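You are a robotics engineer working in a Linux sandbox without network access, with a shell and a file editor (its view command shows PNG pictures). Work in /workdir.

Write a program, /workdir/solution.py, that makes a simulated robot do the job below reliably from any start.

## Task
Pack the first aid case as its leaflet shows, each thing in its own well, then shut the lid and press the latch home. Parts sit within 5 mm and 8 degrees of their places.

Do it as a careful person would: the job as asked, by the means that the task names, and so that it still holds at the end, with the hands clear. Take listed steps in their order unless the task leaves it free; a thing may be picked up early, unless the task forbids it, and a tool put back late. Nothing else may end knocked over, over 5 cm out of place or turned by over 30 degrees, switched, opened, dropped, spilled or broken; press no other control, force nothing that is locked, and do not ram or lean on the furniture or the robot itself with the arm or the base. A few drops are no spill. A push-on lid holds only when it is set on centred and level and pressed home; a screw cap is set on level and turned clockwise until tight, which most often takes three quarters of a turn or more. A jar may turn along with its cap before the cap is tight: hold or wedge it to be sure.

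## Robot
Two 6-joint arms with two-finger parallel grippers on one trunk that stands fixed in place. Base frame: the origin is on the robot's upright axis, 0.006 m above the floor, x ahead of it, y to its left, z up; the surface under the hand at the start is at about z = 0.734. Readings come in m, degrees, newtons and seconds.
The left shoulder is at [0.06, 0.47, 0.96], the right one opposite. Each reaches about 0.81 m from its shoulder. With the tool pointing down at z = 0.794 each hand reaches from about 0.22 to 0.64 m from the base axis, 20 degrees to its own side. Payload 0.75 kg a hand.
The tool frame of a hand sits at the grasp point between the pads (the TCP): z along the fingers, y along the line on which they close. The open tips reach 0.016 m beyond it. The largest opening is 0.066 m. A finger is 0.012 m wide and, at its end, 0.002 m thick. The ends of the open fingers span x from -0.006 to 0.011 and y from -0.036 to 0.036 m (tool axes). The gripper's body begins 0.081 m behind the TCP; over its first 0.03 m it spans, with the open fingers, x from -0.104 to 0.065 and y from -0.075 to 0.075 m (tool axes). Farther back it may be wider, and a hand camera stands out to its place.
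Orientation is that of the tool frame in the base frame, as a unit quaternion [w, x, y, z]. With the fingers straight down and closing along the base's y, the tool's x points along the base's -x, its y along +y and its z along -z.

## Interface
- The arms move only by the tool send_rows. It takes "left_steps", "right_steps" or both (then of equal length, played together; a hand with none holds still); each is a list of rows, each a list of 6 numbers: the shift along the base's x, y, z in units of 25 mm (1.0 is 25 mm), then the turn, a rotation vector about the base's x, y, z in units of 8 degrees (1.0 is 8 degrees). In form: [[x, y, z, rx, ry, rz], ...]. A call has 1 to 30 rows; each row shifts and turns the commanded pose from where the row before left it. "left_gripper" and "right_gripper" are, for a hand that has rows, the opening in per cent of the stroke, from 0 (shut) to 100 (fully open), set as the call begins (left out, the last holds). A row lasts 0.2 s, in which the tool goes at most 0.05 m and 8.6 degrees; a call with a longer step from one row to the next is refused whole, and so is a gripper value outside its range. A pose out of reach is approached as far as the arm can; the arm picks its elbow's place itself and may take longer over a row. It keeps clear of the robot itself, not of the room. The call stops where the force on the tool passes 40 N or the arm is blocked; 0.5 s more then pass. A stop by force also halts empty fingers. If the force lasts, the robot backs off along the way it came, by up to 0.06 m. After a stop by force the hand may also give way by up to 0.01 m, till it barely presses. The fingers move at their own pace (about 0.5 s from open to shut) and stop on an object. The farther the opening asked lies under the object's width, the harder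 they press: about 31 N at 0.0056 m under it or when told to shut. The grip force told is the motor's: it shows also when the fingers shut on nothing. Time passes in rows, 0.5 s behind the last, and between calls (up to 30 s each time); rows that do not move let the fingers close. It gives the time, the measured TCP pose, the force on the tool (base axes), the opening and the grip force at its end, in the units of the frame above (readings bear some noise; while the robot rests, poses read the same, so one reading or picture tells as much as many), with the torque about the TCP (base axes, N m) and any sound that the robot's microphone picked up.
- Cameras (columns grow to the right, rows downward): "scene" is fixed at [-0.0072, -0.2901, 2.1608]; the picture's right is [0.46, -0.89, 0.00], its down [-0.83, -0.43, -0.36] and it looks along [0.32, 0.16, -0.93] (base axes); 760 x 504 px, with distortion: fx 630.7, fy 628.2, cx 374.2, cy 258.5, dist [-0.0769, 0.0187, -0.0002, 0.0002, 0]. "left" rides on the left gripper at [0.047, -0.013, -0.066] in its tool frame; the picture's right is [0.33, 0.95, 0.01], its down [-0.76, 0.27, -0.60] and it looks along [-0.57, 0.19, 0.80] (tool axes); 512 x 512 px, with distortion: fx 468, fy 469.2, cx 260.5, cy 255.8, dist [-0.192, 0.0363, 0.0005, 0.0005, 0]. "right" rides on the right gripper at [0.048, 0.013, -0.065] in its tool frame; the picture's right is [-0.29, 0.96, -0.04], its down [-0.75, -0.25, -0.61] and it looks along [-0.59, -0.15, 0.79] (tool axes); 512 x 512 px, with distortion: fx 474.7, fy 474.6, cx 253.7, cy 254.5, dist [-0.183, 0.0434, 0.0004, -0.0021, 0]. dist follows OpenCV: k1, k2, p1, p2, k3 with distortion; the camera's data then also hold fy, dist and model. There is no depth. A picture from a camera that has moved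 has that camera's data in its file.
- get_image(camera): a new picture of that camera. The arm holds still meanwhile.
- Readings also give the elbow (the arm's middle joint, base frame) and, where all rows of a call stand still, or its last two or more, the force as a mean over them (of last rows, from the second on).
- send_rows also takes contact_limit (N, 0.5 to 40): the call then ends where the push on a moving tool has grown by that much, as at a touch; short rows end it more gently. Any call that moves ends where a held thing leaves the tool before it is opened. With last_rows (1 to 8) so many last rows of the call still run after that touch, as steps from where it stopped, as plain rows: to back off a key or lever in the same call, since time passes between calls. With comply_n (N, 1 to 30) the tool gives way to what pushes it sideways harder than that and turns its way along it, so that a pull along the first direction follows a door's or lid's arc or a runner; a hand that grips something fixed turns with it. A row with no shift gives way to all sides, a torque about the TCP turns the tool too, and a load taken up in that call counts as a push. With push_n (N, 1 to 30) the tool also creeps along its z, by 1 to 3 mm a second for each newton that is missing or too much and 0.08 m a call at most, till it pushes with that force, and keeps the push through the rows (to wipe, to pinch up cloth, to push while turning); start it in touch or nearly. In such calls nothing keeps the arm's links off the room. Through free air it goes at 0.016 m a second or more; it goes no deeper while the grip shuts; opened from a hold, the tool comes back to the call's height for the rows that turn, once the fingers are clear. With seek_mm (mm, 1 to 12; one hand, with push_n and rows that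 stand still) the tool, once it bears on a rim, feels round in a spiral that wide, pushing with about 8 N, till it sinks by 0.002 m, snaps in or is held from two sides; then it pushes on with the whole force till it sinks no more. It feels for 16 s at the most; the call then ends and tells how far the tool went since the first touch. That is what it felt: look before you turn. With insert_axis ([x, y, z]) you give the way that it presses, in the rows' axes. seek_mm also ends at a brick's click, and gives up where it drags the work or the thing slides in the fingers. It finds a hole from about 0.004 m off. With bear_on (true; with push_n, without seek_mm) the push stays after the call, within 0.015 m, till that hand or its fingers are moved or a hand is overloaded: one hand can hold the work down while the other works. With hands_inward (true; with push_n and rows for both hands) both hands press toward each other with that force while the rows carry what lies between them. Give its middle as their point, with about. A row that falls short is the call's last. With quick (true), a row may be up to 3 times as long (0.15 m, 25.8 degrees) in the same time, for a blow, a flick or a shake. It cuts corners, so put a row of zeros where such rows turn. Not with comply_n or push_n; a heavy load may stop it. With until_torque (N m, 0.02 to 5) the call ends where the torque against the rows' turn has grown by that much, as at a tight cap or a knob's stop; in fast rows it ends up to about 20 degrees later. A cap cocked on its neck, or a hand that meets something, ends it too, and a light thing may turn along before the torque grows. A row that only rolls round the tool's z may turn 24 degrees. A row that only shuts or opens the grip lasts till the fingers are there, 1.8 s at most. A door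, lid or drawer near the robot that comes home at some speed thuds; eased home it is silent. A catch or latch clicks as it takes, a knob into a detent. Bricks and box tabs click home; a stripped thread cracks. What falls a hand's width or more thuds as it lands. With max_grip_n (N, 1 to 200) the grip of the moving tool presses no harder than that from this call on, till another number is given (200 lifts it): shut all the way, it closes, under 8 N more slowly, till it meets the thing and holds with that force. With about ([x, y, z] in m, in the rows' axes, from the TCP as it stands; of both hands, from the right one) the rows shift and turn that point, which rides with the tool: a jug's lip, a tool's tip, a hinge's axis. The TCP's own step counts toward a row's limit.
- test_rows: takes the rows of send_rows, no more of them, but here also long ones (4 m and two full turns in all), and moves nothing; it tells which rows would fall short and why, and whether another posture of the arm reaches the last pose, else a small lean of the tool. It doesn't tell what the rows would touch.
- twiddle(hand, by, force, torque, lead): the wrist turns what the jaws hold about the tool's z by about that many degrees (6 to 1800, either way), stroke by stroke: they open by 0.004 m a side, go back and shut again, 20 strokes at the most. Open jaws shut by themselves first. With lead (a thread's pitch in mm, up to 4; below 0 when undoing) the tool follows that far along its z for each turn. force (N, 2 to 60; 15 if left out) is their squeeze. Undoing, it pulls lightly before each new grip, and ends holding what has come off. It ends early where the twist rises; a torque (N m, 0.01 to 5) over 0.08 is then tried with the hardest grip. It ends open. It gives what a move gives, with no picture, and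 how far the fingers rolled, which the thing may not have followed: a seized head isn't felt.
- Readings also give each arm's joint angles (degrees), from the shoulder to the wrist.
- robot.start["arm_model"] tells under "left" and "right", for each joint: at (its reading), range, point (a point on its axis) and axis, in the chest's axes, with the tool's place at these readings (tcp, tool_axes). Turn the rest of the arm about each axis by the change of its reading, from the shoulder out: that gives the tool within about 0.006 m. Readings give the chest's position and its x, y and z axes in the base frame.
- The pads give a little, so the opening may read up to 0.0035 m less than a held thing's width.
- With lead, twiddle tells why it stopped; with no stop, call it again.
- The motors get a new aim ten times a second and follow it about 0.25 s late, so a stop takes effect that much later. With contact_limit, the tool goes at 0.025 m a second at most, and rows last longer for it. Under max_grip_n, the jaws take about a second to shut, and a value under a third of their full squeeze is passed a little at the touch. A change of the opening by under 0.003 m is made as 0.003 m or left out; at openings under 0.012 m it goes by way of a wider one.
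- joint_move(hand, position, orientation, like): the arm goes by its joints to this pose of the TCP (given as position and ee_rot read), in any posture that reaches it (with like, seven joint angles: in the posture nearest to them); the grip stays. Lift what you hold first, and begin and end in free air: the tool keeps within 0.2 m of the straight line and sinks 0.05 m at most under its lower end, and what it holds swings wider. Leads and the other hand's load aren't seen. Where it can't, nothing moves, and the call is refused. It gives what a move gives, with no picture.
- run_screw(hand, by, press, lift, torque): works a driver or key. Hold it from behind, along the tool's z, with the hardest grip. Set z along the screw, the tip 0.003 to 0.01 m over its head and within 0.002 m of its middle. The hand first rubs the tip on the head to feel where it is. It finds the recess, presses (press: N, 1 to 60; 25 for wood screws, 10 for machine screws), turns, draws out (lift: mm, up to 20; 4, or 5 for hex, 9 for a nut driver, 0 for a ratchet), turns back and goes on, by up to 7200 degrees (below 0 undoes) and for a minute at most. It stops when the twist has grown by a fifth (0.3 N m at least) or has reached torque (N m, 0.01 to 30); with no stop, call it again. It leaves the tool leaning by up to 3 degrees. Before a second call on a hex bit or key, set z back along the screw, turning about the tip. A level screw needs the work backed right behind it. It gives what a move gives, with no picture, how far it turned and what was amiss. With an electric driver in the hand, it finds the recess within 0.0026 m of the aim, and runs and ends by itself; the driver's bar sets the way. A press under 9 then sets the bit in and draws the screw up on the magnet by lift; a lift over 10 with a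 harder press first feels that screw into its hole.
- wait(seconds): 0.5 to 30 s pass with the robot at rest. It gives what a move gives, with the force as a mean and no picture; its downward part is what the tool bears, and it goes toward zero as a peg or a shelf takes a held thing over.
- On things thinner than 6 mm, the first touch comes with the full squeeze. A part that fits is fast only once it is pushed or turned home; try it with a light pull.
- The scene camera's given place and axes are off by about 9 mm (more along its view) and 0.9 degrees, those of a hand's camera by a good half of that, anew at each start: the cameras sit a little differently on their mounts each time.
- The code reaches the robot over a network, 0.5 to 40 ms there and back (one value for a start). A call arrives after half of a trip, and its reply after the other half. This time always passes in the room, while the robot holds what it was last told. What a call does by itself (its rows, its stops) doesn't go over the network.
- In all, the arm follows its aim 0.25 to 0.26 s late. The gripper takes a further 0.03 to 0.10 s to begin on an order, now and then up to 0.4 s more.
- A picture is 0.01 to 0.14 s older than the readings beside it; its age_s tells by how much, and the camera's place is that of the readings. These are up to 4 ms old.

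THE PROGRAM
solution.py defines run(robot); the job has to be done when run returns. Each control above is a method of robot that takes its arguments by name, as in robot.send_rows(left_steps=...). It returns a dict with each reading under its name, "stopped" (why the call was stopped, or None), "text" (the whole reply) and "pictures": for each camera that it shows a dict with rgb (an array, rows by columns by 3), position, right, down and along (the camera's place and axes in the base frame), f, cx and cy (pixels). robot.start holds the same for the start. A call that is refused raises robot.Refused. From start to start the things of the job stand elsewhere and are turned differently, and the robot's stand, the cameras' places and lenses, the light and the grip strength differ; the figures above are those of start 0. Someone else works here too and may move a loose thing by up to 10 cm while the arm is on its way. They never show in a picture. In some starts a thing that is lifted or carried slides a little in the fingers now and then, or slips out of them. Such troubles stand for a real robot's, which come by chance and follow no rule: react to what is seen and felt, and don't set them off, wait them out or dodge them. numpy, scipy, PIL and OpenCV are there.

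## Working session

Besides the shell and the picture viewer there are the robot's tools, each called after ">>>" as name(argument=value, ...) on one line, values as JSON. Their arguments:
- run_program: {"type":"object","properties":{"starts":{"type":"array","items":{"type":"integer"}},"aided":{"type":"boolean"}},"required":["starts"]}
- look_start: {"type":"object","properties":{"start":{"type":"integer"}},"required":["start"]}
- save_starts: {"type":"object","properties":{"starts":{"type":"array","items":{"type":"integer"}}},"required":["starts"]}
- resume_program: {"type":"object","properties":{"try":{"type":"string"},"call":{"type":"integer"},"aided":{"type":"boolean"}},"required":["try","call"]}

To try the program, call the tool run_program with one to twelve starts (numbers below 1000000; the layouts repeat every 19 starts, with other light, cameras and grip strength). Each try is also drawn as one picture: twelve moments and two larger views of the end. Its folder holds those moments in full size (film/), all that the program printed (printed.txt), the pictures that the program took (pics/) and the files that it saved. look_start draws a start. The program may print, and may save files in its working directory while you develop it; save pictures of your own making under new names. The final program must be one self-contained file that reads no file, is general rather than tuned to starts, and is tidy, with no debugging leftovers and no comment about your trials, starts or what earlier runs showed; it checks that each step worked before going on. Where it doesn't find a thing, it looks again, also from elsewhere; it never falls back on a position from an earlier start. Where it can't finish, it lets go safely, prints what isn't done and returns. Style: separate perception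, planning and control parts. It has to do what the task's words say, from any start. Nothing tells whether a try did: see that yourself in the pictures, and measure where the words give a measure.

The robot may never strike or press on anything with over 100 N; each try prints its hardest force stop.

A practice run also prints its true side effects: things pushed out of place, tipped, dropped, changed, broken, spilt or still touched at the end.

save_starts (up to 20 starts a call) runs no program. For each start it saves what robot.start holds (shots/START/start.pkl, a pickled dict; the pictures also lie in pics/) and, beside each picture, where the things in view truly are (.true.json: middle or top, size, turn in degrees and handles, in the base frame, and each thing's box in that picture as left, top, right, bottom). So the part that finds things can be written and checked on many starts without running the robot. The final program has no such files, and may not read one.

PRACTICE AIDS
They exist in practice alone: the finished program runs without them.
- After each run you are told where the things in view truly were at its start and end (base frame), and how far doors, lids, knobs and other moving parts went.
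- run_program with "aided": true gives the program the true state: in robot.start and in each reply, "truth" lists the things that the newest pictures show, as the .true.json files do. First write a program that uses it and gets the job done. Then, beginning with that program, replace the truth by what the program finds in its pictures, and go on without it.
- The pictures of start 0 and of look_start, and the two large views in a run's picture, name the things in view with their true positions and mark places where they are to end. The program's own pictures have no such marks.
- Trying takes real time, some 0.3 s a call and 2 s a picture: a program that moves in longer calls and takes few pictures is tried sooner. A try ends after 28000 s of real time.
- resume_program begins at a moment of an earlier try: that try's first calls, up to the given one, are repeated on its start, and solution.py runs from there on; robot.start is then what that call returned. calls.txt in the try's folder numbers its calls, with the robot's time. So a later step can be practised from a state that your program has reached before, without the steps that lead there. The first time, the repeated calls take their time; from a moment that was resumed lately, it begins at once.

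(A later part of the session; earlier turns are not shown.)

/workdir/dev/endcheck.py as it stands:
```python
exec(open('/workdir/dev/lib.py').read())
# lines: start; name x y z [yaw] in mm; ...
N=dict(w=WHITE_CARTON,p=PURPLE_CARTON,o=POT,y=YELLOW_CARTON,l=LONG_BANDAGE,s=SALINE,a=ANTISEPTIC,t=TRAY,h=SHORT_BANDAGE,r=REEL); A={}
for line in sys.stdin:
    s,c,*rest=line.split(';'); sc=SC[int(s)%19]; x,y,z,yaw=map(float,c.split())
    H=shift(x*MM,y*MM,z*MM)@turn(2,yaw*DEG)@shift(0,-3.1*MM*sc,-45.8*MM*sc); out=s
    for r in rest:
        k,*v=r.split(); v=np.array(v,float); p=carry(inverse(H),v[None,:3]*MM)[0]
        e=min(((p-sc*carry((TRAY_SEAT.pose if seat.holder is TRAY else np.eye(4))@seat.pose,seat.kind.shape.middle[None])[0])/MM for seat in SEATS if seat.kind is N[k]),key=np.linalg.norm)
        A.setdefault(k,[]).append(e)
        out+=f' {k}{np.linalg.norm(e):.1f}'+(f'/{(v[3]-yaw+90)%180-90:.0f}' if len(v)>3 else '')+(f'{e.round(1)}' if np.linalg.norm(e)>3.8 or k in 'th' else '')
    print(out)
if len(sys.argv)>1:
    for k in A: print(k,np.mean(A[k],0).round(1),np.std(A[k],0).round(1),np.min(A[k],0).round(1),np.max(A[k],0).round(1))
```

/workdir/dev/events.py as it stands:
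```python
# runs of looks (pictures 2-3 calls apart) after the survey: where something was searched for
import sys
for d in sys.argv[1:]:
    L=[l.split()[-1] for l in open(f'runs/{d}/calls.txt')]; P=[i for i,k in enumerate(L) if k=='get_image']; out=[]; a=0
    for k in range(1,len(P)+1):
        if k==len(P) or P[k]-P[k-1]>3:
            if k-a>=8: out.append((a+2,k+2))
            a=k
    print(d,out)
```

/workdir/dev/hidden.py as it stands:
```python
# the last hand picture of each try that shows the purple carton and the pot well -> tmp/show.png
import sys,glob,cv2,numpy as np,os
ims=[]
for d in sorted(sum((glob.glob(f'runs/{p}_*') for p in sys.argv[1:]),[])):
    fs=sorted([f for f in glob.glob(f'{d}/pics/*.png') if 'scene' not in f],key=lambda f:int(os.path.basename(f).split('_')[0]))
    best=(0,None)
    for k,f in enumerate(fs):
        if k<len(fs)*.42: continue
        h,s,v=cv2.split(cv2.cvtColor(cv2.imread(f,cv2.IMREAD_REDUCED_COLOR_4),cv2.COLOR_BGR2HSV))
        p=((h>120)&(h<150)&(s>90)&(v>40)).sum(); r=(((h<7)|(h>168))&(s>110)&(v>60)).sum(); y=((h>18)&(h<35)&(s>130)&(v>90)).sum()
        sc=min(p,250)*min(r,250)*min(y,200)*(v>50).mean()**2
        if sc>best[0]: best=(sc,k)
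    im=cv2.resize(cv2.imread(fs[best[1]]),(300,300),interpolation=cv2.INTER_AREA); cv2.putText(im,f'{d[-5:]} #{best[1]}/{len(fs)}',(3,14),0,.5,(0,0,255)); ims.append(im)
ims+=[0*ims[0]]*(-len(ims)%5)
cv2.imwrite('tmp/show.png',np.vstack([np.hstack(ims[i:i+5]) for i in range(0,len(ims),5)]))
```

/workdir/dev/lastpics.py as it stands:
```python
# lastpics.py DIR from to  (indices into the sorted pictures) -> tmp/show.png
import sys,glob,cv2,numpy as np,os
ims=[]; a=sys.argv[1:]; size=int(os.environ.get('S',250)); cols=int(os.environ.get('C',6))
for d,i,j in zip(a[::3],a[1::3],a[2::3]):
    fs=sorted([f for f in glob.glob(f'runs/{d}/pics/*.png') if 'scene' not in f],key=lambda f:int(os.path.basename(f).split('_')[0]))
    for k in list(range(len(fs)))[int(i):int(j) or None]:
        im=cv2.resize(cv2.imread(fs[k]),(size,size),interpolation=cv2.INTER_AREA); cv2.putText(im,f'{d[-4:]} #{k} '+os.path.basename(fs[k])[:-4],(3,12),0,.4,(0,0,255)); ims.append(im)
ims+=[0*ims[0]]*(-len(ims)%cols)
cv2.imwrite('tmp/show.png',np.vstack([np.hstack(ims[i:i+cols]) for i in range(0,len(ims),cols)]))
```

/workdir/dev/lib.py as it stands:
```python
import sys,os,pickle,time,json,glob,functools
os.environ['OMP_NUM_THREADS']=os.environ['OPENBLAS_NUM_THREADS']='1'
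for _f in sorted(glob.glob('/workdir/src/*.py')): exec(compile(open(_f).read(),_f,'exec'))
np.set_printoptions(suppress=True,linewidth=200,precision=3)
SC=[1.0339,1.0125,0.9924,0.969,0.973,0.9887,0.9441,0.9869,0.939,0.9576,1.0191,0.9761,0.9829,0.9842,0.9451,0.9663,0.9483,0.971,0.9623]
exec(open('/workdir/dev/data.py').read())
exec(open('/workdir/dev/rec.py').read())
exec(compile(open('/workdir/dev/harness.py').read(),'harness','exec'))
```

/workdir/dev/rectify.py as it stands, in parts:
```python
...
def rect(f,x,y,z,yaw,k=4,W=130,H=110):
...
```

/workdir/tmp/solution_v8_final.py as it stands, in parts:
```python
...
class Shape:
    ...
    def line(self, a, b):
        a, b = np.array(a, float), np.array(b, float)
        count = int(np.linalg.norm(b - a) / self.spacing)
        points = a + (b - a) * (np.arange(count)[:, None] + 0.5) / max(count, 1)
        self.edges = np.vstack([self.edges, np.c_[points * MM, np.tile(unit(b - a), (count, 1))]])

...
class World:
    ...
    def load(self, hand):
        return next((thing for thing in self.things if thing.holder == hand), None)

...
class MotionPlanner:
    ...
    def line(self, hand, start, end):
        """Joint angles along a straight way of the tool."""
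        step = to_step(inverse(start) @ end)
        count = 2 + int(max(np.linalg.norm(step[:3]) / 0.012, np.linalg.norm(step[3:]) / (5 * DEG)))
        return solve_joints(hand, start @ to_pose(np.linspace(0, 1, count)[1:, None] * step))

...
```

View /workdir/tmp/show.png

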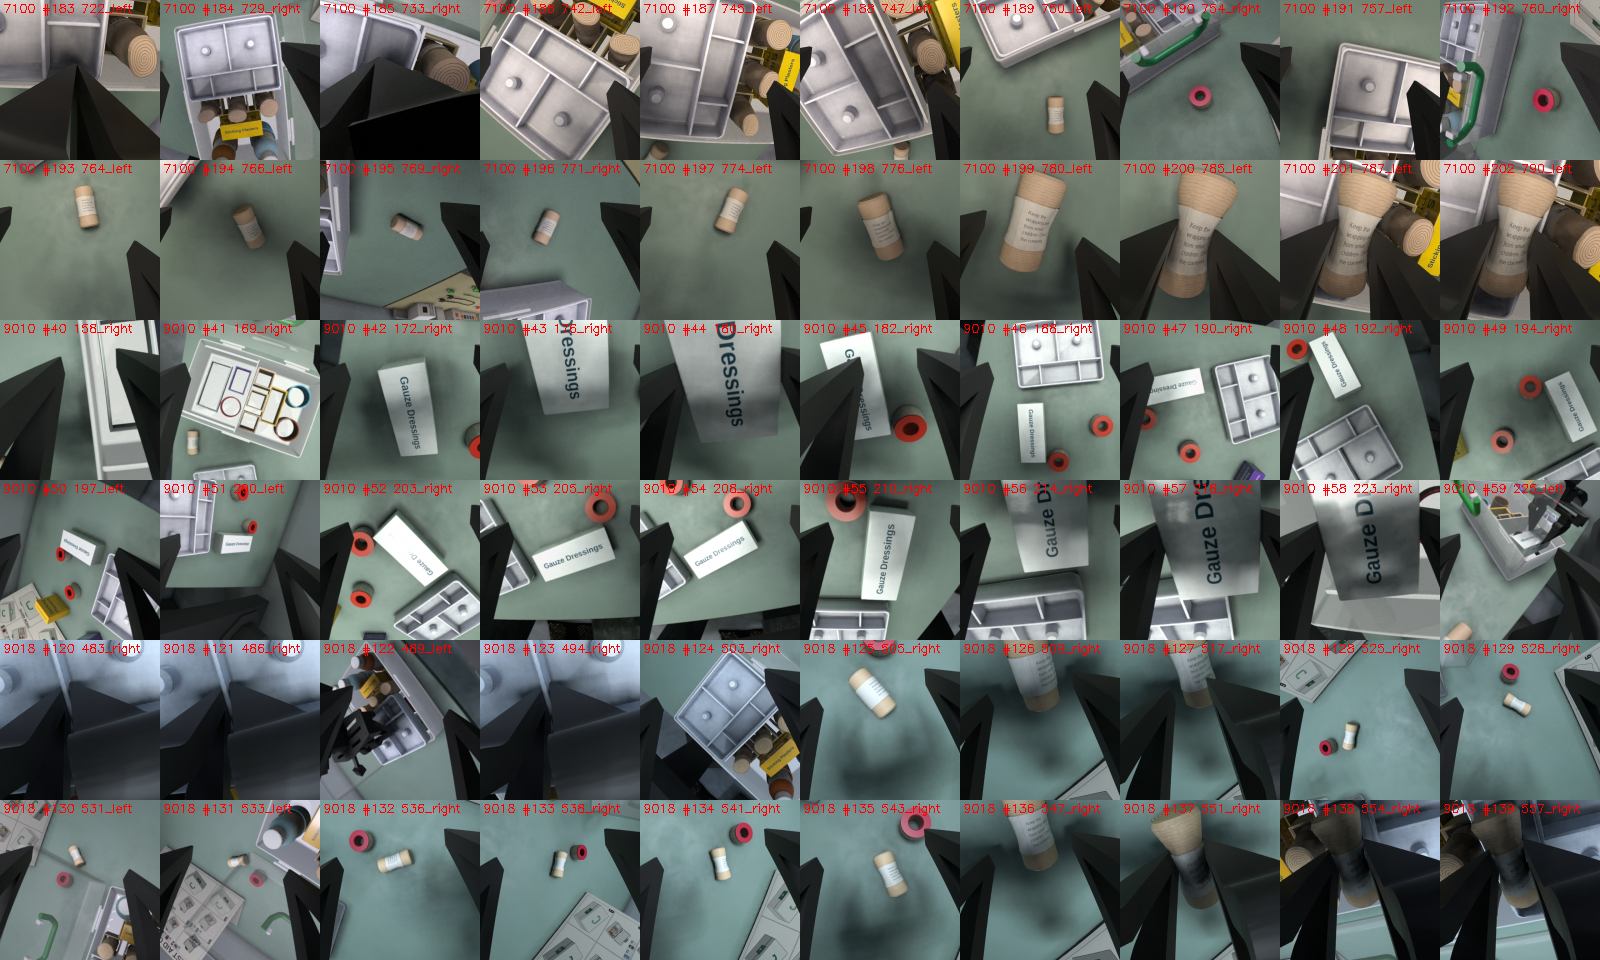

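>>> run_program(starts=[19004,19007,19009,19012,19016,17118])

```text
start 19004: the program ran to its end; ended at 1968 s after 751 calls; force stops 0; side effects: none; picture: runs/106_start19004/film.png
truly, at the start (base frame, m): first aid case middle [0.541, 0.026, 0.791], turned 31.0 degrees; white dressing carton middle [0.384, -0.484, 0.762], turned -38.0 degrees; purple lozenge carton middle [0.574, -0.18, 0.769], turned 24.0 degrees; yellow plaster carton middle [0.701, 0.265, 0.782], turned 159.0 degrees; small saline bottle middle [0.324, -0.093, 0.802], turned -4.0 degrees; small antiseptic bottle middle [0.362, 0.365, 0.802], turned -36.0 degrees; red balm pot middle [0.351, 0.011, 0.766], turned -167.0 degrees; long crepe bandage middle [0.436, 0.247, 0.759]; long crepe bandage middle [0.558, 0.361, 0.759]; long crepe bandage middle [0.299, 0.143, 0.759]; lift out tray middle [0.365, -0.288, 0.758], turned -2.0 degrees; short crepe bandage middle [0.552, -0.308, 0.757]; plaster tape reel middle [0.507, -0.503, 0.758], turned -165.0 degrees; plaster tape reel middle [0.481, 0.398, 0.758], turned 123.0 degrees; green latch middle [0.463, 0.156, 1.006], turned to 70.0 degrees (shut 0.0, open 80.0); case lid middle [0.47, 0.144, 0.91], turned to 110.0 degrees (shut 0.0, open 110.0)
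truly, at the end (base frame, m): first aid case middle [0.395, 0.032, 0.791], turned 7.0 degrees; yellow plaster carton middle [0.452, 0.037, 0.788], turned -173.0 degrees; small saline bottle middle [0.492, 0.078, 0.807], turned 95.0 degrees; small antiseptic bottle middle [0.501, 0.003, 0.807], turned 80.0 degrees; long crepe bandage middle [0.418, -0.018, 0.798]; long crepe bandage middle [0.407, 0.082, 0.797]; long crepe bandage middle [0.412, 0.032, 0.797]; lift out tray middle [0.329, 0.021, 0.821], turned 6.0 degrees; short crepe bandage middle [0.365, 0.025, 0.823]; plaster tape reel middle [0.314, -0.017, 0.825], turned 71.0 degrees; plaster tape reel middle [0.306, 0.055, 0.825], turned -6.0 degrees
truly, parts that move: green latch turns from 0 (shut) to 80 (open) degrees: 70 at the start, -0 to 70 on the way, -0 at the end; case lid turns from 0 (shut) to 110 (open) degrees: 110 at the start, -0 to 110 on the way, -0 at the end; green case handle turns from 0 (shut) to 90 (open) degrees: 0 at the start, 0 to 0.1 on the way, -0 at the end
The case is packed, shut and latched.

start 19007: the program ran to its end; ended at 2066 s after 738 calls; force stops 0; side effects: none; picture: runs/106_start19007/film.png
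truly, at the start (base frame, m): first aid case middle [0.5, 0.062, 0.796], turned 165.0 degrees; white dressing carton middle [0.499, -0.309, 0.767], turned -7.0 degrees; purple lozenge carton middle [0.55, 0.352, 0.774], turned 4.0 degrees; yellow plaster carton middle [0.432, -0.421, 0.787], turned 34.0 degrees; small saline bottle middle [0.436, 0.468, 0.807], turned 17.0 degrees; small antiseptic bottle middle [0.442, 0.342, 0.807], turned -56.0 degrees; red balm pot middle [0.385, 0.334, 0.771], turned -2.0 degrees; long crepe bandage middle [0.313, 0.228, 0.763]; long crepe bandage middle [0.295, 0.355, 0.763]; long crepe bandage middle [0.614, 0.446, 0.763]; lift out tray middle [0.373, -0.251, 0.763], turned -81.0 degrees; short crepe bandage middle [0.248, 0.448, 0.761]; plaster tape reel middle [0.327, -0.397, 0.762], turned -120.0 degrees; plaster tape reel middle [0.593, -0.161, 0.762], turned -97.0 degrees; green latch middle [0.46, -0.087, 1.014], turned to 70.0 degrees (shut 0.0, open 80.0); case lid middle [0.464, -0.073, 0.916], turned to 110.0 degrees (shut 0.0, open 110.0)
truly, at the end (base frame, m): first aid case middle [0.384, -0.037, 0.796], turned -170.0 degrees; white dressing carton middle [0.474, -0.019, 0.772], turned 10.0 degrees; yellow plaster carton middle [0.33, -0.046, 0.793], turned -170.0 degrees; small saline bottle middle [0.291, -0.092, 0.812], turned 83.0 degrees; small antiseptic bottle middle [0.277, -0.014, 0.812], turned 48.0 degrees; red balm pot middle [0.413, 0.006, 0.777], turned -22.0 degrees; long crepe bandage middle [0.369, -0.039, 0.803]; long crepe bandage middle [0.358, 0.013, 0.803]; long crepe bandage middle [0.376, -0.087, 0.803]; lift out tray middle [0.452, -0.021, 0.827], turned -170.0 degrees; short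 crepe bandage middle [0.411, -0.026, 0.828]; plaster tape reel middle [0.477, -0.054, 0.83], turned 20.0 degrees; plaster tape reel middle [0.465, 0.019, 0.83], turned -152.0 degrees
truly, parts that move: green latch turns from 0 (shut) to 80 (open) degrees: 70 at the start, -0 to 70 on the way, -0 at the end; case lid turns from 0 (shut) to 110 (open) degrees: 110 at the start, -0 to 110 on the way, -0 at the end; green case handle turns from 0 (shut) to 90 (open) degrees: 0 at the start, 0 to 0.1 on the way, -0 at the end
Setback: the purple lozenge carton is not where it should be.
The case is packed, shut and latched.

start 19009: the program ran to its end; ended at 2009 s after 765 calls; force stops 0; side effects: none; picture: runs/106_start19009/film.png
truly, at the start (base frame, m): first aid case middle [0.383, -0.036, 0.788], turned -84.0 degrees; white dressing carton middle [0.445, -0.48, 0.76], turned -93.0 degrees; purple lozenge carton middle [0.532, 0.147, 0.766], turned -60.0 degrees; yellow plaster carton middle [0.45, 0.154, 0.779], turned 7.0 degrees; small saline bottle middle [0.357, 0.341, 0.799], turned 20.0 degrees; small antiseptic bottle middle [0.309, 0.277, 0.799], turned -44.0 degrees; red balm pot middle [0.6, -0.239, 0.764], turned -158.0 degrees; long crepe bandage middle [0.54, 0.38, 0.756]; long crepe bandage middle [0.447, 0.335, 0.756]; long crepe bandage middle [0.646, 0.238, 0.756]; lift out tray middle [0.383, -0.276, 0.756], turned -82.0 degrees; short crepe bandage middle [0.624, -0.053, 0.754]; plaster tape reel middle [0.359, 0.166, 0.755], turned 178.0 degrees; plaster tape reel middle [0.567, -0.475, 0.755], turned 95.0 degrees; green latch middle [0.531, -0.02, 1.0], turned to 70.0 degrees (shut 0.0, open 80.0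); case lid middle [0.518, -0.021, 0.905], turned to 110.0 degrees (shut 0.0, open 110.0)
truly, at the end (base frame, m): first aid case middle [0.37, -0.037, 0.788], turned -107.0 degrees; white dressing carton middle [0.392, 0.046, 0.765], turned 73.0 degrees; purple lozenge carton middle [0.406, -0.012, 0.771], turned -106.0 degrees; yellow plaster carton middle [0.352, -0.09, 0.785], turned 73.0 degrees; small saline bottle middle [0.374, -0.143, 0.804], turned 85.0 degrees; small antiseptic bottle middle [0.303, -0.121, 0.804], turned 33.0 degrees; red balm pot middle [0.345, 0.007, 0.769], turned -124.0 degrees; long crepe bandage middle [0.363, -0.052, 0.794]; long crepe bandage middle [0.409, -0.068, 0.794]; long crepe bandage middle [0.315, -0.038, 0.794]; lift out tray middle [0.389, 0.028, 0.818], turned -107.0 degrees; short crepe bandage middle [0.376, -0.008, 0.819]; plaster tape reel middle [0.428, 0.034, 0.821], turned 40.0 degrees; plaster tape reel middle [0.359, 0.056, 0.821], turned 50.0 degrees
truly, parts that move: green latch turns from 0 (shut) to 80 (open) degrees: 70 at the start, -0 to 70 on the way, -0 at the end; case lid turns from 0 (shut) to 110 (open) degrees: 110 at the start, -0 to 110 on the way, -0 at the end; green case handle turns from 0 (shut) to 90 (open) degrees: 0 at the start, 0 to 0.1 on the way, -0 at the end
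Setback: the short crepe bandage is not where it should be.
The case is packed, shut and latched.

start 19012: the program ran to its end; ended at 2015 s after 768 calls; force stops 0; side effects: none; picture: runs/106_start19012/film.png
truly, at the start (base frame, m): first aid case middle [0.469, -0.17, 0.78], turned -89.0 degrees; white dressing carton middle [0.503, -0.454, 0.75], turned 107.0 degrees; purple lozenge carton middle [0.3, 0.036, 0.757], turned 166.0 degrees; yellow plaster carton middle [0.47, 0.261, 0.77], turned 10.0 degrees; small saline bottle middle [0.594, 0.16, 0.79], turned -122.0 degrees; small antiseptic bottle middle [0.612, -0.116, 0.79], turned 146.0 degrees; red balm pot middle [0.591, -0.292, 0.754], turned 76.0 degrees; long crepe bandage middle [0.283, -0.155, 0.746]; long crepe bandage middle [0.564, 0.033, 0.746]; long crepe bandage middle [0.348, 0.256, 0.746]; lift out tray middle [0.334, -0.397, 0.746], turned -94.0 degrees; short crepe bandage middle [0.351, -0.632, 0.745]; plaster tape reel middle [0.374, 0.206, 0.746], turned -126.0 degrees; plaster tape reel middle [0.529, -0.605, 0.746], turned 57.0 degrees; green latch middle [0.622, -0.168, 0.996], turned to 70.0 degrees (shut 0.0, open 80.0); case lid middle [0.608, -0.168, 0.899], turned to 110.0 degrees (shut 0.0, open 110.0)
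truly, at the end (base frame, m): first aid case middle [0.39, -0.009, 0.78], turned -78.0 degrees; yellow plaster carton middle [0.399, -0.065, 0.776], turned 102.0 degrees; small saline bottle middle [0.445, -0.102, 0.796], turned -82.0 degrees; small antiseptic bottle middle [0.37, -0.116, 0.796], turned -179.0 degrees; long crepe bandage middle [0.342, -0.035, 0.786]; long crepe bandage middle [0.441, -0.016, 0.786]; long crepe bandage middle [0.391, -0.026, 0.786]; lift out tray middle [0.372, 0.058, 0.81], turned -79.0 degrees; short crepe bandage middle [0.381, 0.021, 0.812]; plaster tape reel middle [0.403, 0.084, 0.813], turned 67.0 degrees; plaster tape reel middle [0.332, 0.069, 0.813], turned 18.0 degrees
truly, parts that move: green latch turns from 0 (shut) to 80 (open) degrees: 70 at the start, -0 to 70.1 on the way, -0 at the end; case lid turns from 0 (shut) to 110 (open) degrees: 110 at the start, -0 to 110 on the way, -0 at the end; green case handle turns from 0 (shut) to 90 (open) degrees: 0 at the start, 0 to 0.2 on the way, -0 at the end
The case is packed, shut and latched.

start 19016: the program ran to its end; ended at 2011 s after 745 calls; force stops 0; side effects: none; picture: runs/106_start19016/film.png
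truly, at the start (base frame, m): first aid case middle [0.515, -0.041, 0.783], turned 4.0 degrees; white dressing carton middle [0.355, -0.528, 0.755], turned 4.0 degrees; purple lozenge carton middle [0.268, -0.502, 0.761], turned 180.0 degrees; yellow plaster carton middle [0.469, 0.212, 0.774], turned 108.0 degrees; small saline bottle middle [0.493, 0.135, 0.793], turned 74.0 degrees; small antiseptic bottle middle [0.639, 0.375, 0.793], turned 161.0 degrees; red balm pot middle [0.68, 0.171, 0.759], turned -15.0 degrees; long crepe bandage middle [0.325, 0.137, 0.751]; long crepe bandage middle [0.608, 0.257, 0.751]; long crepe bandage middle [0.503, 0.354, 0.751]; lift out tray middle [0.359, -0.284, 0.751], turned -8.0 degrees; short crepe bandage middle [0.378, 0.276, 0.749]; plaster tape reel middle [0.456, -0.333, 0.75], turned -41.0 degrees; plaster tape reel middle [0.533, -0.405, 0.75], turned 86.0 degrees; green latch middle [0.504, 0.106, 0.992], turned to 70.0 degrees (shut 0.0, open 80.0); case lid middle [0.505, 0.093, 0.898], turned to 110.0 degrees (shut 0.0, open 110.0)
truly, at the end (base frame, m): first aid case middle [0.401, 0.034, 0.783], turned -8.0 degrees; white dressing carton middle [0.314, 0.044, 0.76], turned 172.0 degrees; yellow plaster carton middle [0.454, 0.024, 0.779], turned -8.0 degrees; small saline bottle middle [0.504, 0.055, 0.798], turned -177.0 degrees; small antiseptic bottle middle [0.492, -0.021, 0.798], turned -179.0 degrees; red balm pot middle [0.363, 0.004, 0.764], turned 6.0 degrees; long crepe bandage middle [0.425, 0.078, 0.789]; long crepe bandage middle [0.409, -0.018, 0.789]; long crepe bandage middle [0.416, 0.029, 0.789]; lift out tray middle [0.335, 0.041, 0.812], turned -8.0 degrees; short crepe bandage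 middle [0.371, 0.034, 0.814]; plaster tape reel middle [0.322, 0.079, 0.815], turned 128.0 degrees; plaster tape reel middle [0.312, 0.009, 0.815], turned -72.0 degrees
truly, parts that move: green latch turns from 0 (shut) to 80 (open) degrees: 70 at the start, -0 to 70 on the way, -0 at the end; case lid turns from 0 (shut) to 110 (open) degrees: 110 at the start, -0 to 110 on the way, -0 at the end; green case handle turns from 0 (shut) to 90 (open) degrees: 0 at the start, 0 to 0.1 on the way, -0 at the end
Setback: the white dressing carton is not where it should be.
The case is packed, shut and latched.

start 17118: the program ran to its end; ended at 1911 s after 725 calls; force stops 0; side effects: none; picture: runs/106_start17118/film.png
truly, at the start (base frame, m): first aid case middle [0.466, -0.052, 0.778], turned -89.0 degrees; white dressing carton middle [0.612, -0.419, 0.749], turned -4.0 degrees; purple lozenge carton middle [0.556, 0.37, 0.756], turned 92.0 degrees; yellow plaster carton middle [0.571, 0.299, 0.769], turned -43.0 degrees; small saline bottle middle [0.603, 0.1, 0.789], turned 48.0 degrees; small antiseptic bottle middle [0.606, 0.17, 0.789], turned 26.0 degrees; red balm pot middle [0.395, -0.308, 0.754], turned -22.0 degrees; long crepe bandage middle [0.479, 0.178, 0.746]; long crepe bandage middle [0.294, 0.239, 0.746]; long crepe bandage middle [0.353, 0.166, 0.746]; lift out tray middle [0.474, -0.49, 0.745], turned 120.0 degrees; short crepe bandage middle [0.601, -0.231, 0.744]; plaster tape reel middle [0.28, 0.311, 0.745], turned 113.0 degrees; plaster tape reel middle [0.604, -0.167, 0.745], turned 110.0 degrees; green latch middle [0.616, -0.049, 0.99], turned to 70.0 degrees (shut 0.0, open 80.0); case lid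 middle [0.602, -0.049, 0.895], turned to 110.0 degrees (shut 0.0, open 110.0)
truly, at the end (base frame, m): first aid case middle [0.41, -0.055, 0.778], turned -88.0 degrees; white dressing carton middle [0.405, 0.032, 0.754], turned 91.0 degrees; purple lozenge carton middle [0.439, -0.02, 0.761], turned 92.0 degrees; yellow plaster carton middle [0.41, -0.111, 0.774], turned -89.0 degrees; small saline bottle middle [0.448, -0.153, 0.794], turned 67.0 degrees; small antiseptic bottle middle [0.372, -0.156, 0.794], turned 13.0 degrees; red balm pot middle [0.373, -0.022, 0.759], turned -138.0 degrees; long crepe bandage middle [0.408, -0.072, 0.784]; long crepe bandage middle [0.357, -0.073, 0.784]; long crepe bandage middle [0.458, -0.07, 0.784]; lift out tray middle [0.405, 0.012, 0.808], turned -89.0 degrees; short crepe bandage middle [0.409, -0.023, 0.809]; plaster tape reel middle [0.442, 0.032, 0.811], turned -28.0 degrees; plaster tape reel middle [0.369, 0.03, 0.811], turned 25.0 degrees
truly, parts that move: green latch turns from 0 (shut) to 80 (open) degrees: 70 at the start, -0 to 70 on the way, -0 at the end; case lid turns from 0 (shut) to 110 (open) degrees: 110 at the start, -0 to 110 on the way, -0 at the end; green case handle turns from 0 (shut) to 90 (open) degrees: 0 at the start, 0 to 0.1 on the way, -0 at the end
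The case is packed, shut and latched.
```

```bash
cd /workdir && python3 dev/endcheck.py <<'E'
19004;395 32 791 7;y 452 37 788 -173;s 492 78 807;a 501 3 807;l 418 -18 798;l 407 82 797;l 412 32 797;t 329 21 821 6;h 365 25 823;r 314 -17 825;r 306 55 825
19007;384 -37 796 -170;w 474 -19 772 10;y 330 -46 793 -170;s 291 -92 812;a 277 -14 812;o 413 6 777;l 369 -39 803;l 358 13 803;l 376 -87 803;t 452 -21 827 -170;h 411 -26 828;r 477 -54 830;r 465 19 830
19009;370 -37 788 -107;w 392 46 765 73;p 406 -12 771 -106;y 352 -90 785 73;s 374 -143 804;a 303 -121 804;o 345 7 769;l 363 -52 794;l 409 -68 794;l 315 -38 794;t 389 28 818 -107;h 376 -8 819;r 428 34 821;r 359 56 821
19012;390 -9 780 -78;y 399 -65 776 102;s 445 -102 796;a 370 -116 796;l 342 -35 786;l 441 -16 786;l 391 -26 786;t 372 58 810 -79;h 381 21 812;r 403 84 813;r 332 69 813
19016;401 34 783 -8;w 314 44 760 172;y 454 24 779 -8;s 504 55 798;a 492 -21 798;o 363 4 764;l 425 78 789;l 409 -18 789;l 416 29 789;t 335 41 812 -8;h 371 34 814;r 322 79 815;r 312 9 815
17118;410 -55 778 -88;w 405 32 754 91;p 439 -20 761 92;y 410 -111 774 -89;s 448 -153 794;a 372 -156 794;o 373 -22 759;l 408 -72 784;l 357 -73 784;l 458 -70 784;t 405 12 808 -89;h 409 -23 809;r 442 32 811;r 369 30 811
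E
python3 dev/hidden.py 106; cp tmp/show.png tmp/hidden106.png
cat > dev/angles.py <<'E'
import sys,glob,json,os,cv2,numpy as np
sys.path.insert(0,'dev'); from rectify import rect
D={17100:(408,-13,818,-156),17102:(361,-43,829,-95),17106:(373,-19,811,-89),17111:(379,26,818,-93),17113:(449,-60,829,-166),17115:(385,3,818,-91),17117:(399,4,813,68),
19001:(413,-29,818,-105),19003:(414,-20,813,138),19005:(441,-2,823,-69),19008:(397,10,818,-19),19010:(400,16,828,-17),19014:(434,-81,825,-174),19018:(387,-24,809,-88),
19004:(365,25,823,6),19007:(411,-26,828,-170),19009:(376,-8,819,-107),19012:(381,21,812,-79),19016:(371,34,814,-8),17118:(409,-23,809,-89)}
ims=[]
for s,(x,y,z,yaw) in D.items():
    d=[g for g in sorted(glob.glob(f'runs/10[346]_start{s}'))][0]; p=np.array([x,y,z])/1000
    fs=sorted([f for f in glob.glob(f'{d}/pics/*.png') if 'scene' not in f],key=lambda f:int(os.path.basename(f).split('_')[0]))
    c=[]
    for f in fs[-20:-5]:
        j=json.load(open(f[:-4]+'.json')); r=p-j['position']; n=np.linalg.norm(r)
        if r@j['along']/n>.93 and .15<n<.25 and -r[2]/n>.78: c.append((r[2]/n,f))
    f=min(c[-2:])[1]; im=rect(f,*p,yaw,k=3,W=110,H=80); cv2.putText(im,f'{s} {os.path.basename(f)[:3]}',(3,14),0,.5,(0,0,255)); ims.append(im)
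cv2.imwrite('tmp/show.png',np.vstack([np.hstack(ims[i:i+5]) for i in range(0,20,5)]))
E
python3 dev/angles.py
```

```text
19004 y1.8/0 s1.9 a0.9 l0.8 l2.5 l1.7 t1.3/-1[0.5 0.1 1.2] h2.1[-1.5 -0.3  1.4] r2.9 r2.9
19007 w1.5/0 y3.1/0 s2.6 a1.5 o0.5 l2.8 l0.6 l0.5 t2.5/0[-1.5 -0.9  1.8] h3.4[ 1.  -3.1  0.9] r2.7 r3.1
19009 w2.1/0 p1.4/1 y1.7/0 s0.9 a1.4 o0.7 l1.4 l2.5 l1.6 t3.1/0[-1.4  2.1  1.7] h1.2[-0.9  0.2  0.8] r2.8 r2.7
19012 y0.8/0 s1.6 a1.6 l2.1 l2.0 l1.5 t1.7/-1[-1.3 -0.6  0.9] h2.2[-1.8  0.5  1. ] r2.5 r1.8
19016 w0.9/0 y1.0/0 s1.5 a1.9 o1.5 l2.4 l1.8 l1.2 t1.4/0[-0.7  0.7  0.9] h2.2[-1.4 -1.2  1.1] r1.8 r2.2
17118 w1.8/-1 p2.3/0 y1.5/-1 s0.8 a0.7 o1.1 l1.5 l1.7 l1.7 t1.6/-1[-0.5  0.3  1.5] h4.5[-3.2  3.1  0.7] r2.8 r2.5
```

View /workdir/tmp/show.png

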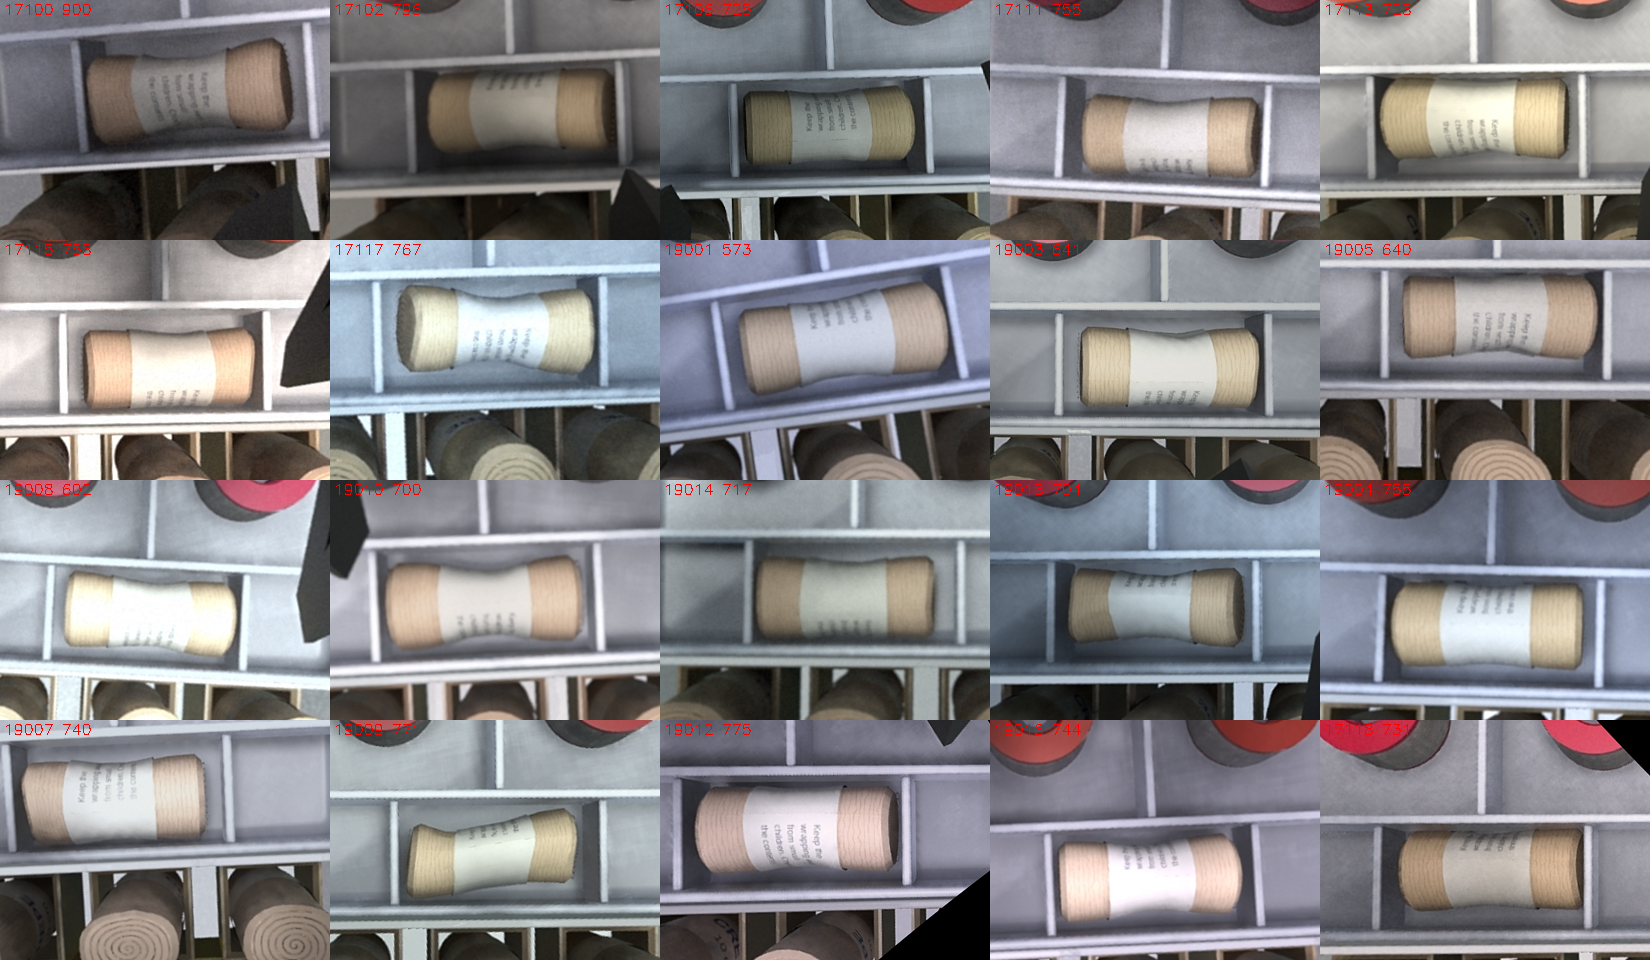

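View /workdir/tmp/hidden106.png

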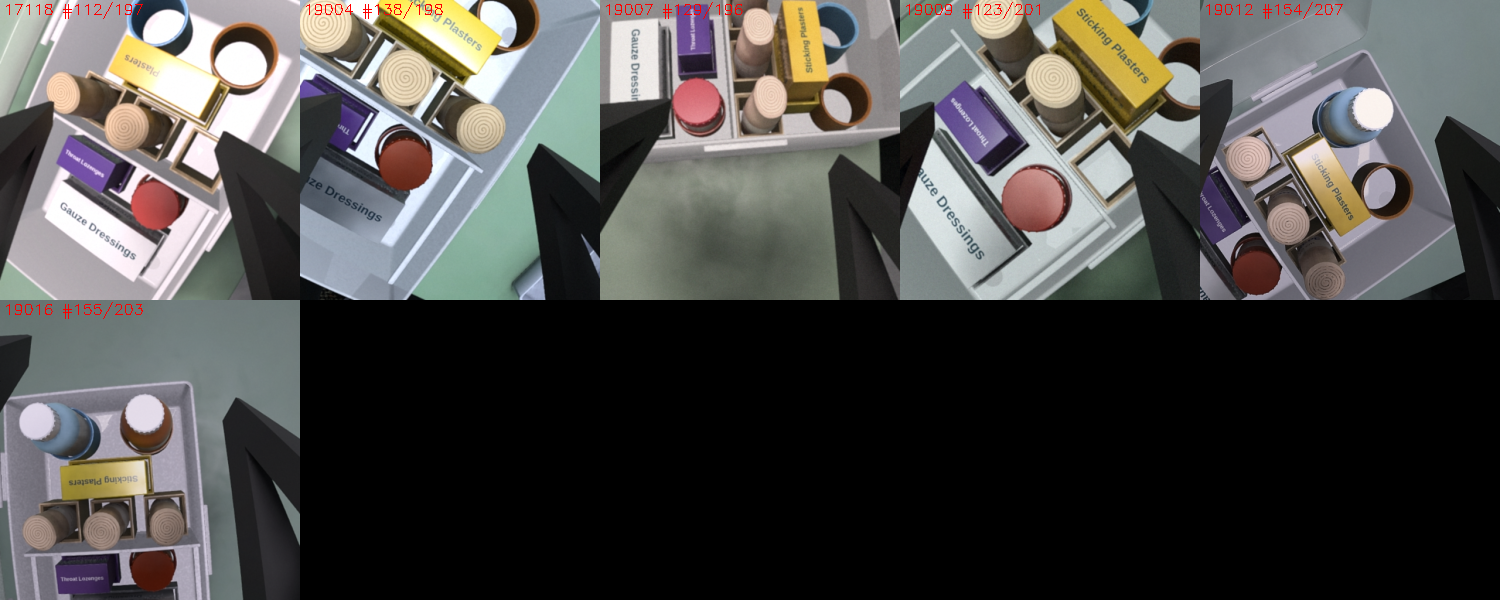

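```bash
cd /workdir && ls runs/106_start19009/pics/*.png | xargs -n1 basename | sort -n | tail -12 | tr '\n' ' '; python3 - <<'E'
import sys,glob,os,cv2,numpy as np
sys.path.insert(0,'dev'); from rectify import rect
key=lambda f:int(os.path.basename(f).split('_')[0])
fs=[f for f in sorted(glob.glob('runs/106_start19009/pics/*t.png'),key=key) if 762<=key(f)<=775][-3:]
top=[]
for f in fs:
    im=rect(f,.376,-.008,.819,-107,k=5,W=100,H=76)
    for y in range(0,380,50): cv2.line(im,(0,y),(12,y),(0,0,255)); cv2.putText(im,str(y),(14,y+4),0,.35,(0,0,255))
    cv2.putText(im,os.path.basename(f),(200,14),0,.5,(0,0,255)); top.append(im)
    lab=cv2.cvtColor(cv2.GaussianBlur(im,(0,0),1.5),cv2.COLOR_BGR2LAB)[...,2].astype(int)
    m=(lab>np.median(lab)+14).astype('u1'); n,l,st,c=cv2.connectedComponentsWithStats(m)
    print(f,[(st[i].tolist(),c[i].round()) for i in range(1,n) if st[i,4]>2000])
g=sorted(glob.glob('runs/106_start19012/pics/*t.png'),key=key)
bot=[cv2.resize(cv2.imread(g[k]),(250,250)) for k in (100,112,124,136,148,162)]
top+= [0*top[0]]*(3-len(top))
cv2.imwrite('tmp/show.png',np.vstack([np.hstack(top),np.hstack(bot)]))
E
python3 dev/events.py 106_start19007 106_start19009 106_start19016 103_start17106 103_start17115 103_start17117 104_start19003
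```

```text
753_right.png 756_right.png 760_right.png 769_right.png 771_right.png 774_right.png 777_right.png 780_right.png 789_right.png 793_right.png 807_left.png 826_right.png runs/106_start19009/pics/769_right.png [([294, 170, 72, 97, 5724], array([331., 219.])), ([99, 212, 59, 70, 3232], array([128., 248.]))]
runs/106_start19009/pics/771_right.png [([308, 145, 76, 110, 6997], array([347., 201.])), ([106, 169, 76, 109, 6972], array([144., 226.]))]
runs/106_start19009/pics/774_right.png [([301, 158, 74, 82, 3951], array([340., 197.]))]
106_start19007 [(2, 13), (17, 29), (30, 43)]
106_start19009 [(2, 25)]
106_start19016 [(2, 13), (13, 26)]
103_start17106 [(3, 14), (17, 26)]
103_start17115 [(2, 19), (30, 40)]
103_start17117 [(2, 13), (13, 30), (151, 160)]
104_start19003 [(2, 13), (13, 29), (114, 123)]
```

View /workdir/tmp/show.png

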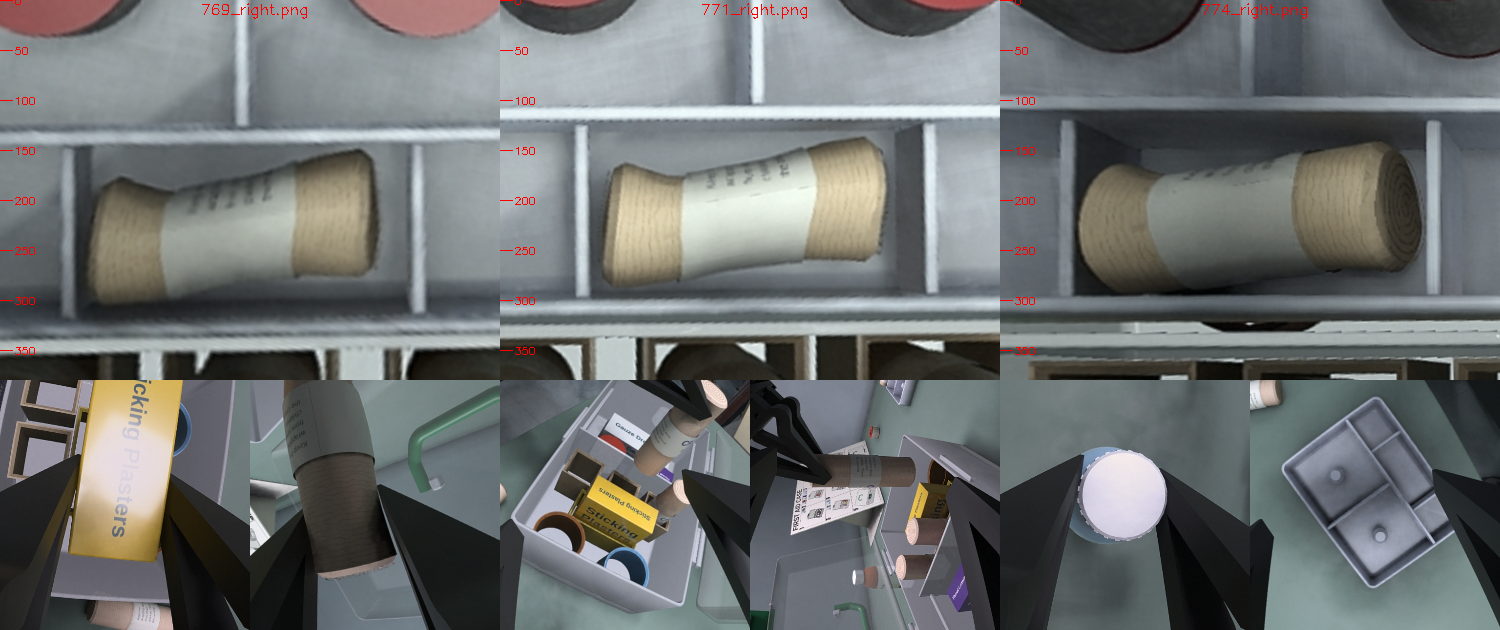

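```bash
cd /workdir && cmp solution.py tmp/solution_v8_final.py && echo "solution.py is the tested file"; grep -c "gauge\"" solution.py; cat runs/10[346]_*/printed.txt | grep -v "^The case" | sort | uniq -c; S=160 C=10 python3 dev/lastpics.py 106_start19009 155 185
```

```text
solution.py is the tested file
0
      1 Not done: centring the short crepe bandage in its well.
      1 Setback: stopped in row 5 (right hand): the held thing left the tool; the commanded pose is now the measured one.
      1 Setback: stopped in row 7 (right hand): the held thing left the tool; the commanded pose is now the measured one.
      4 Setback: the lift out tray is not where it should be.
      1 Setback: the lift out tray sits badly in the fingers.
      2 Setback: the purple lozenge carton is not where it should be.
      3 Setback: the short crepe bandage is not where it should be.
      1 Setback: the small antiseptic bottle is not where it should be.
      2 Setback: the white dressing carton is not where it should be.
```

View /workdir/tmp/show.png

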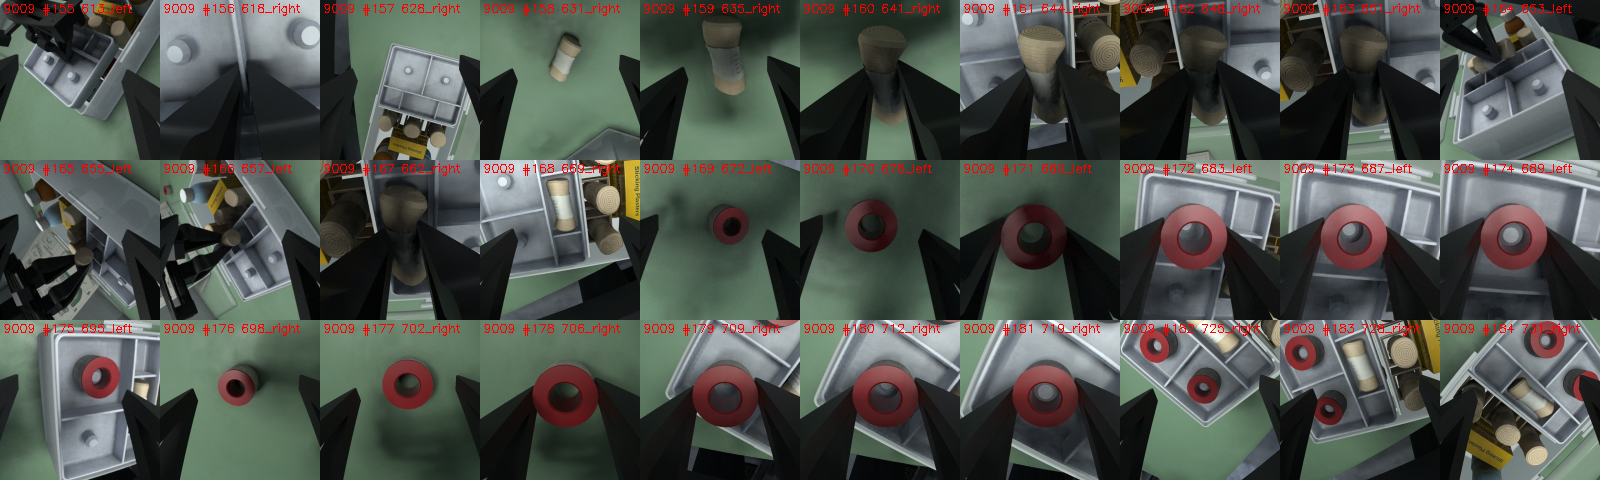

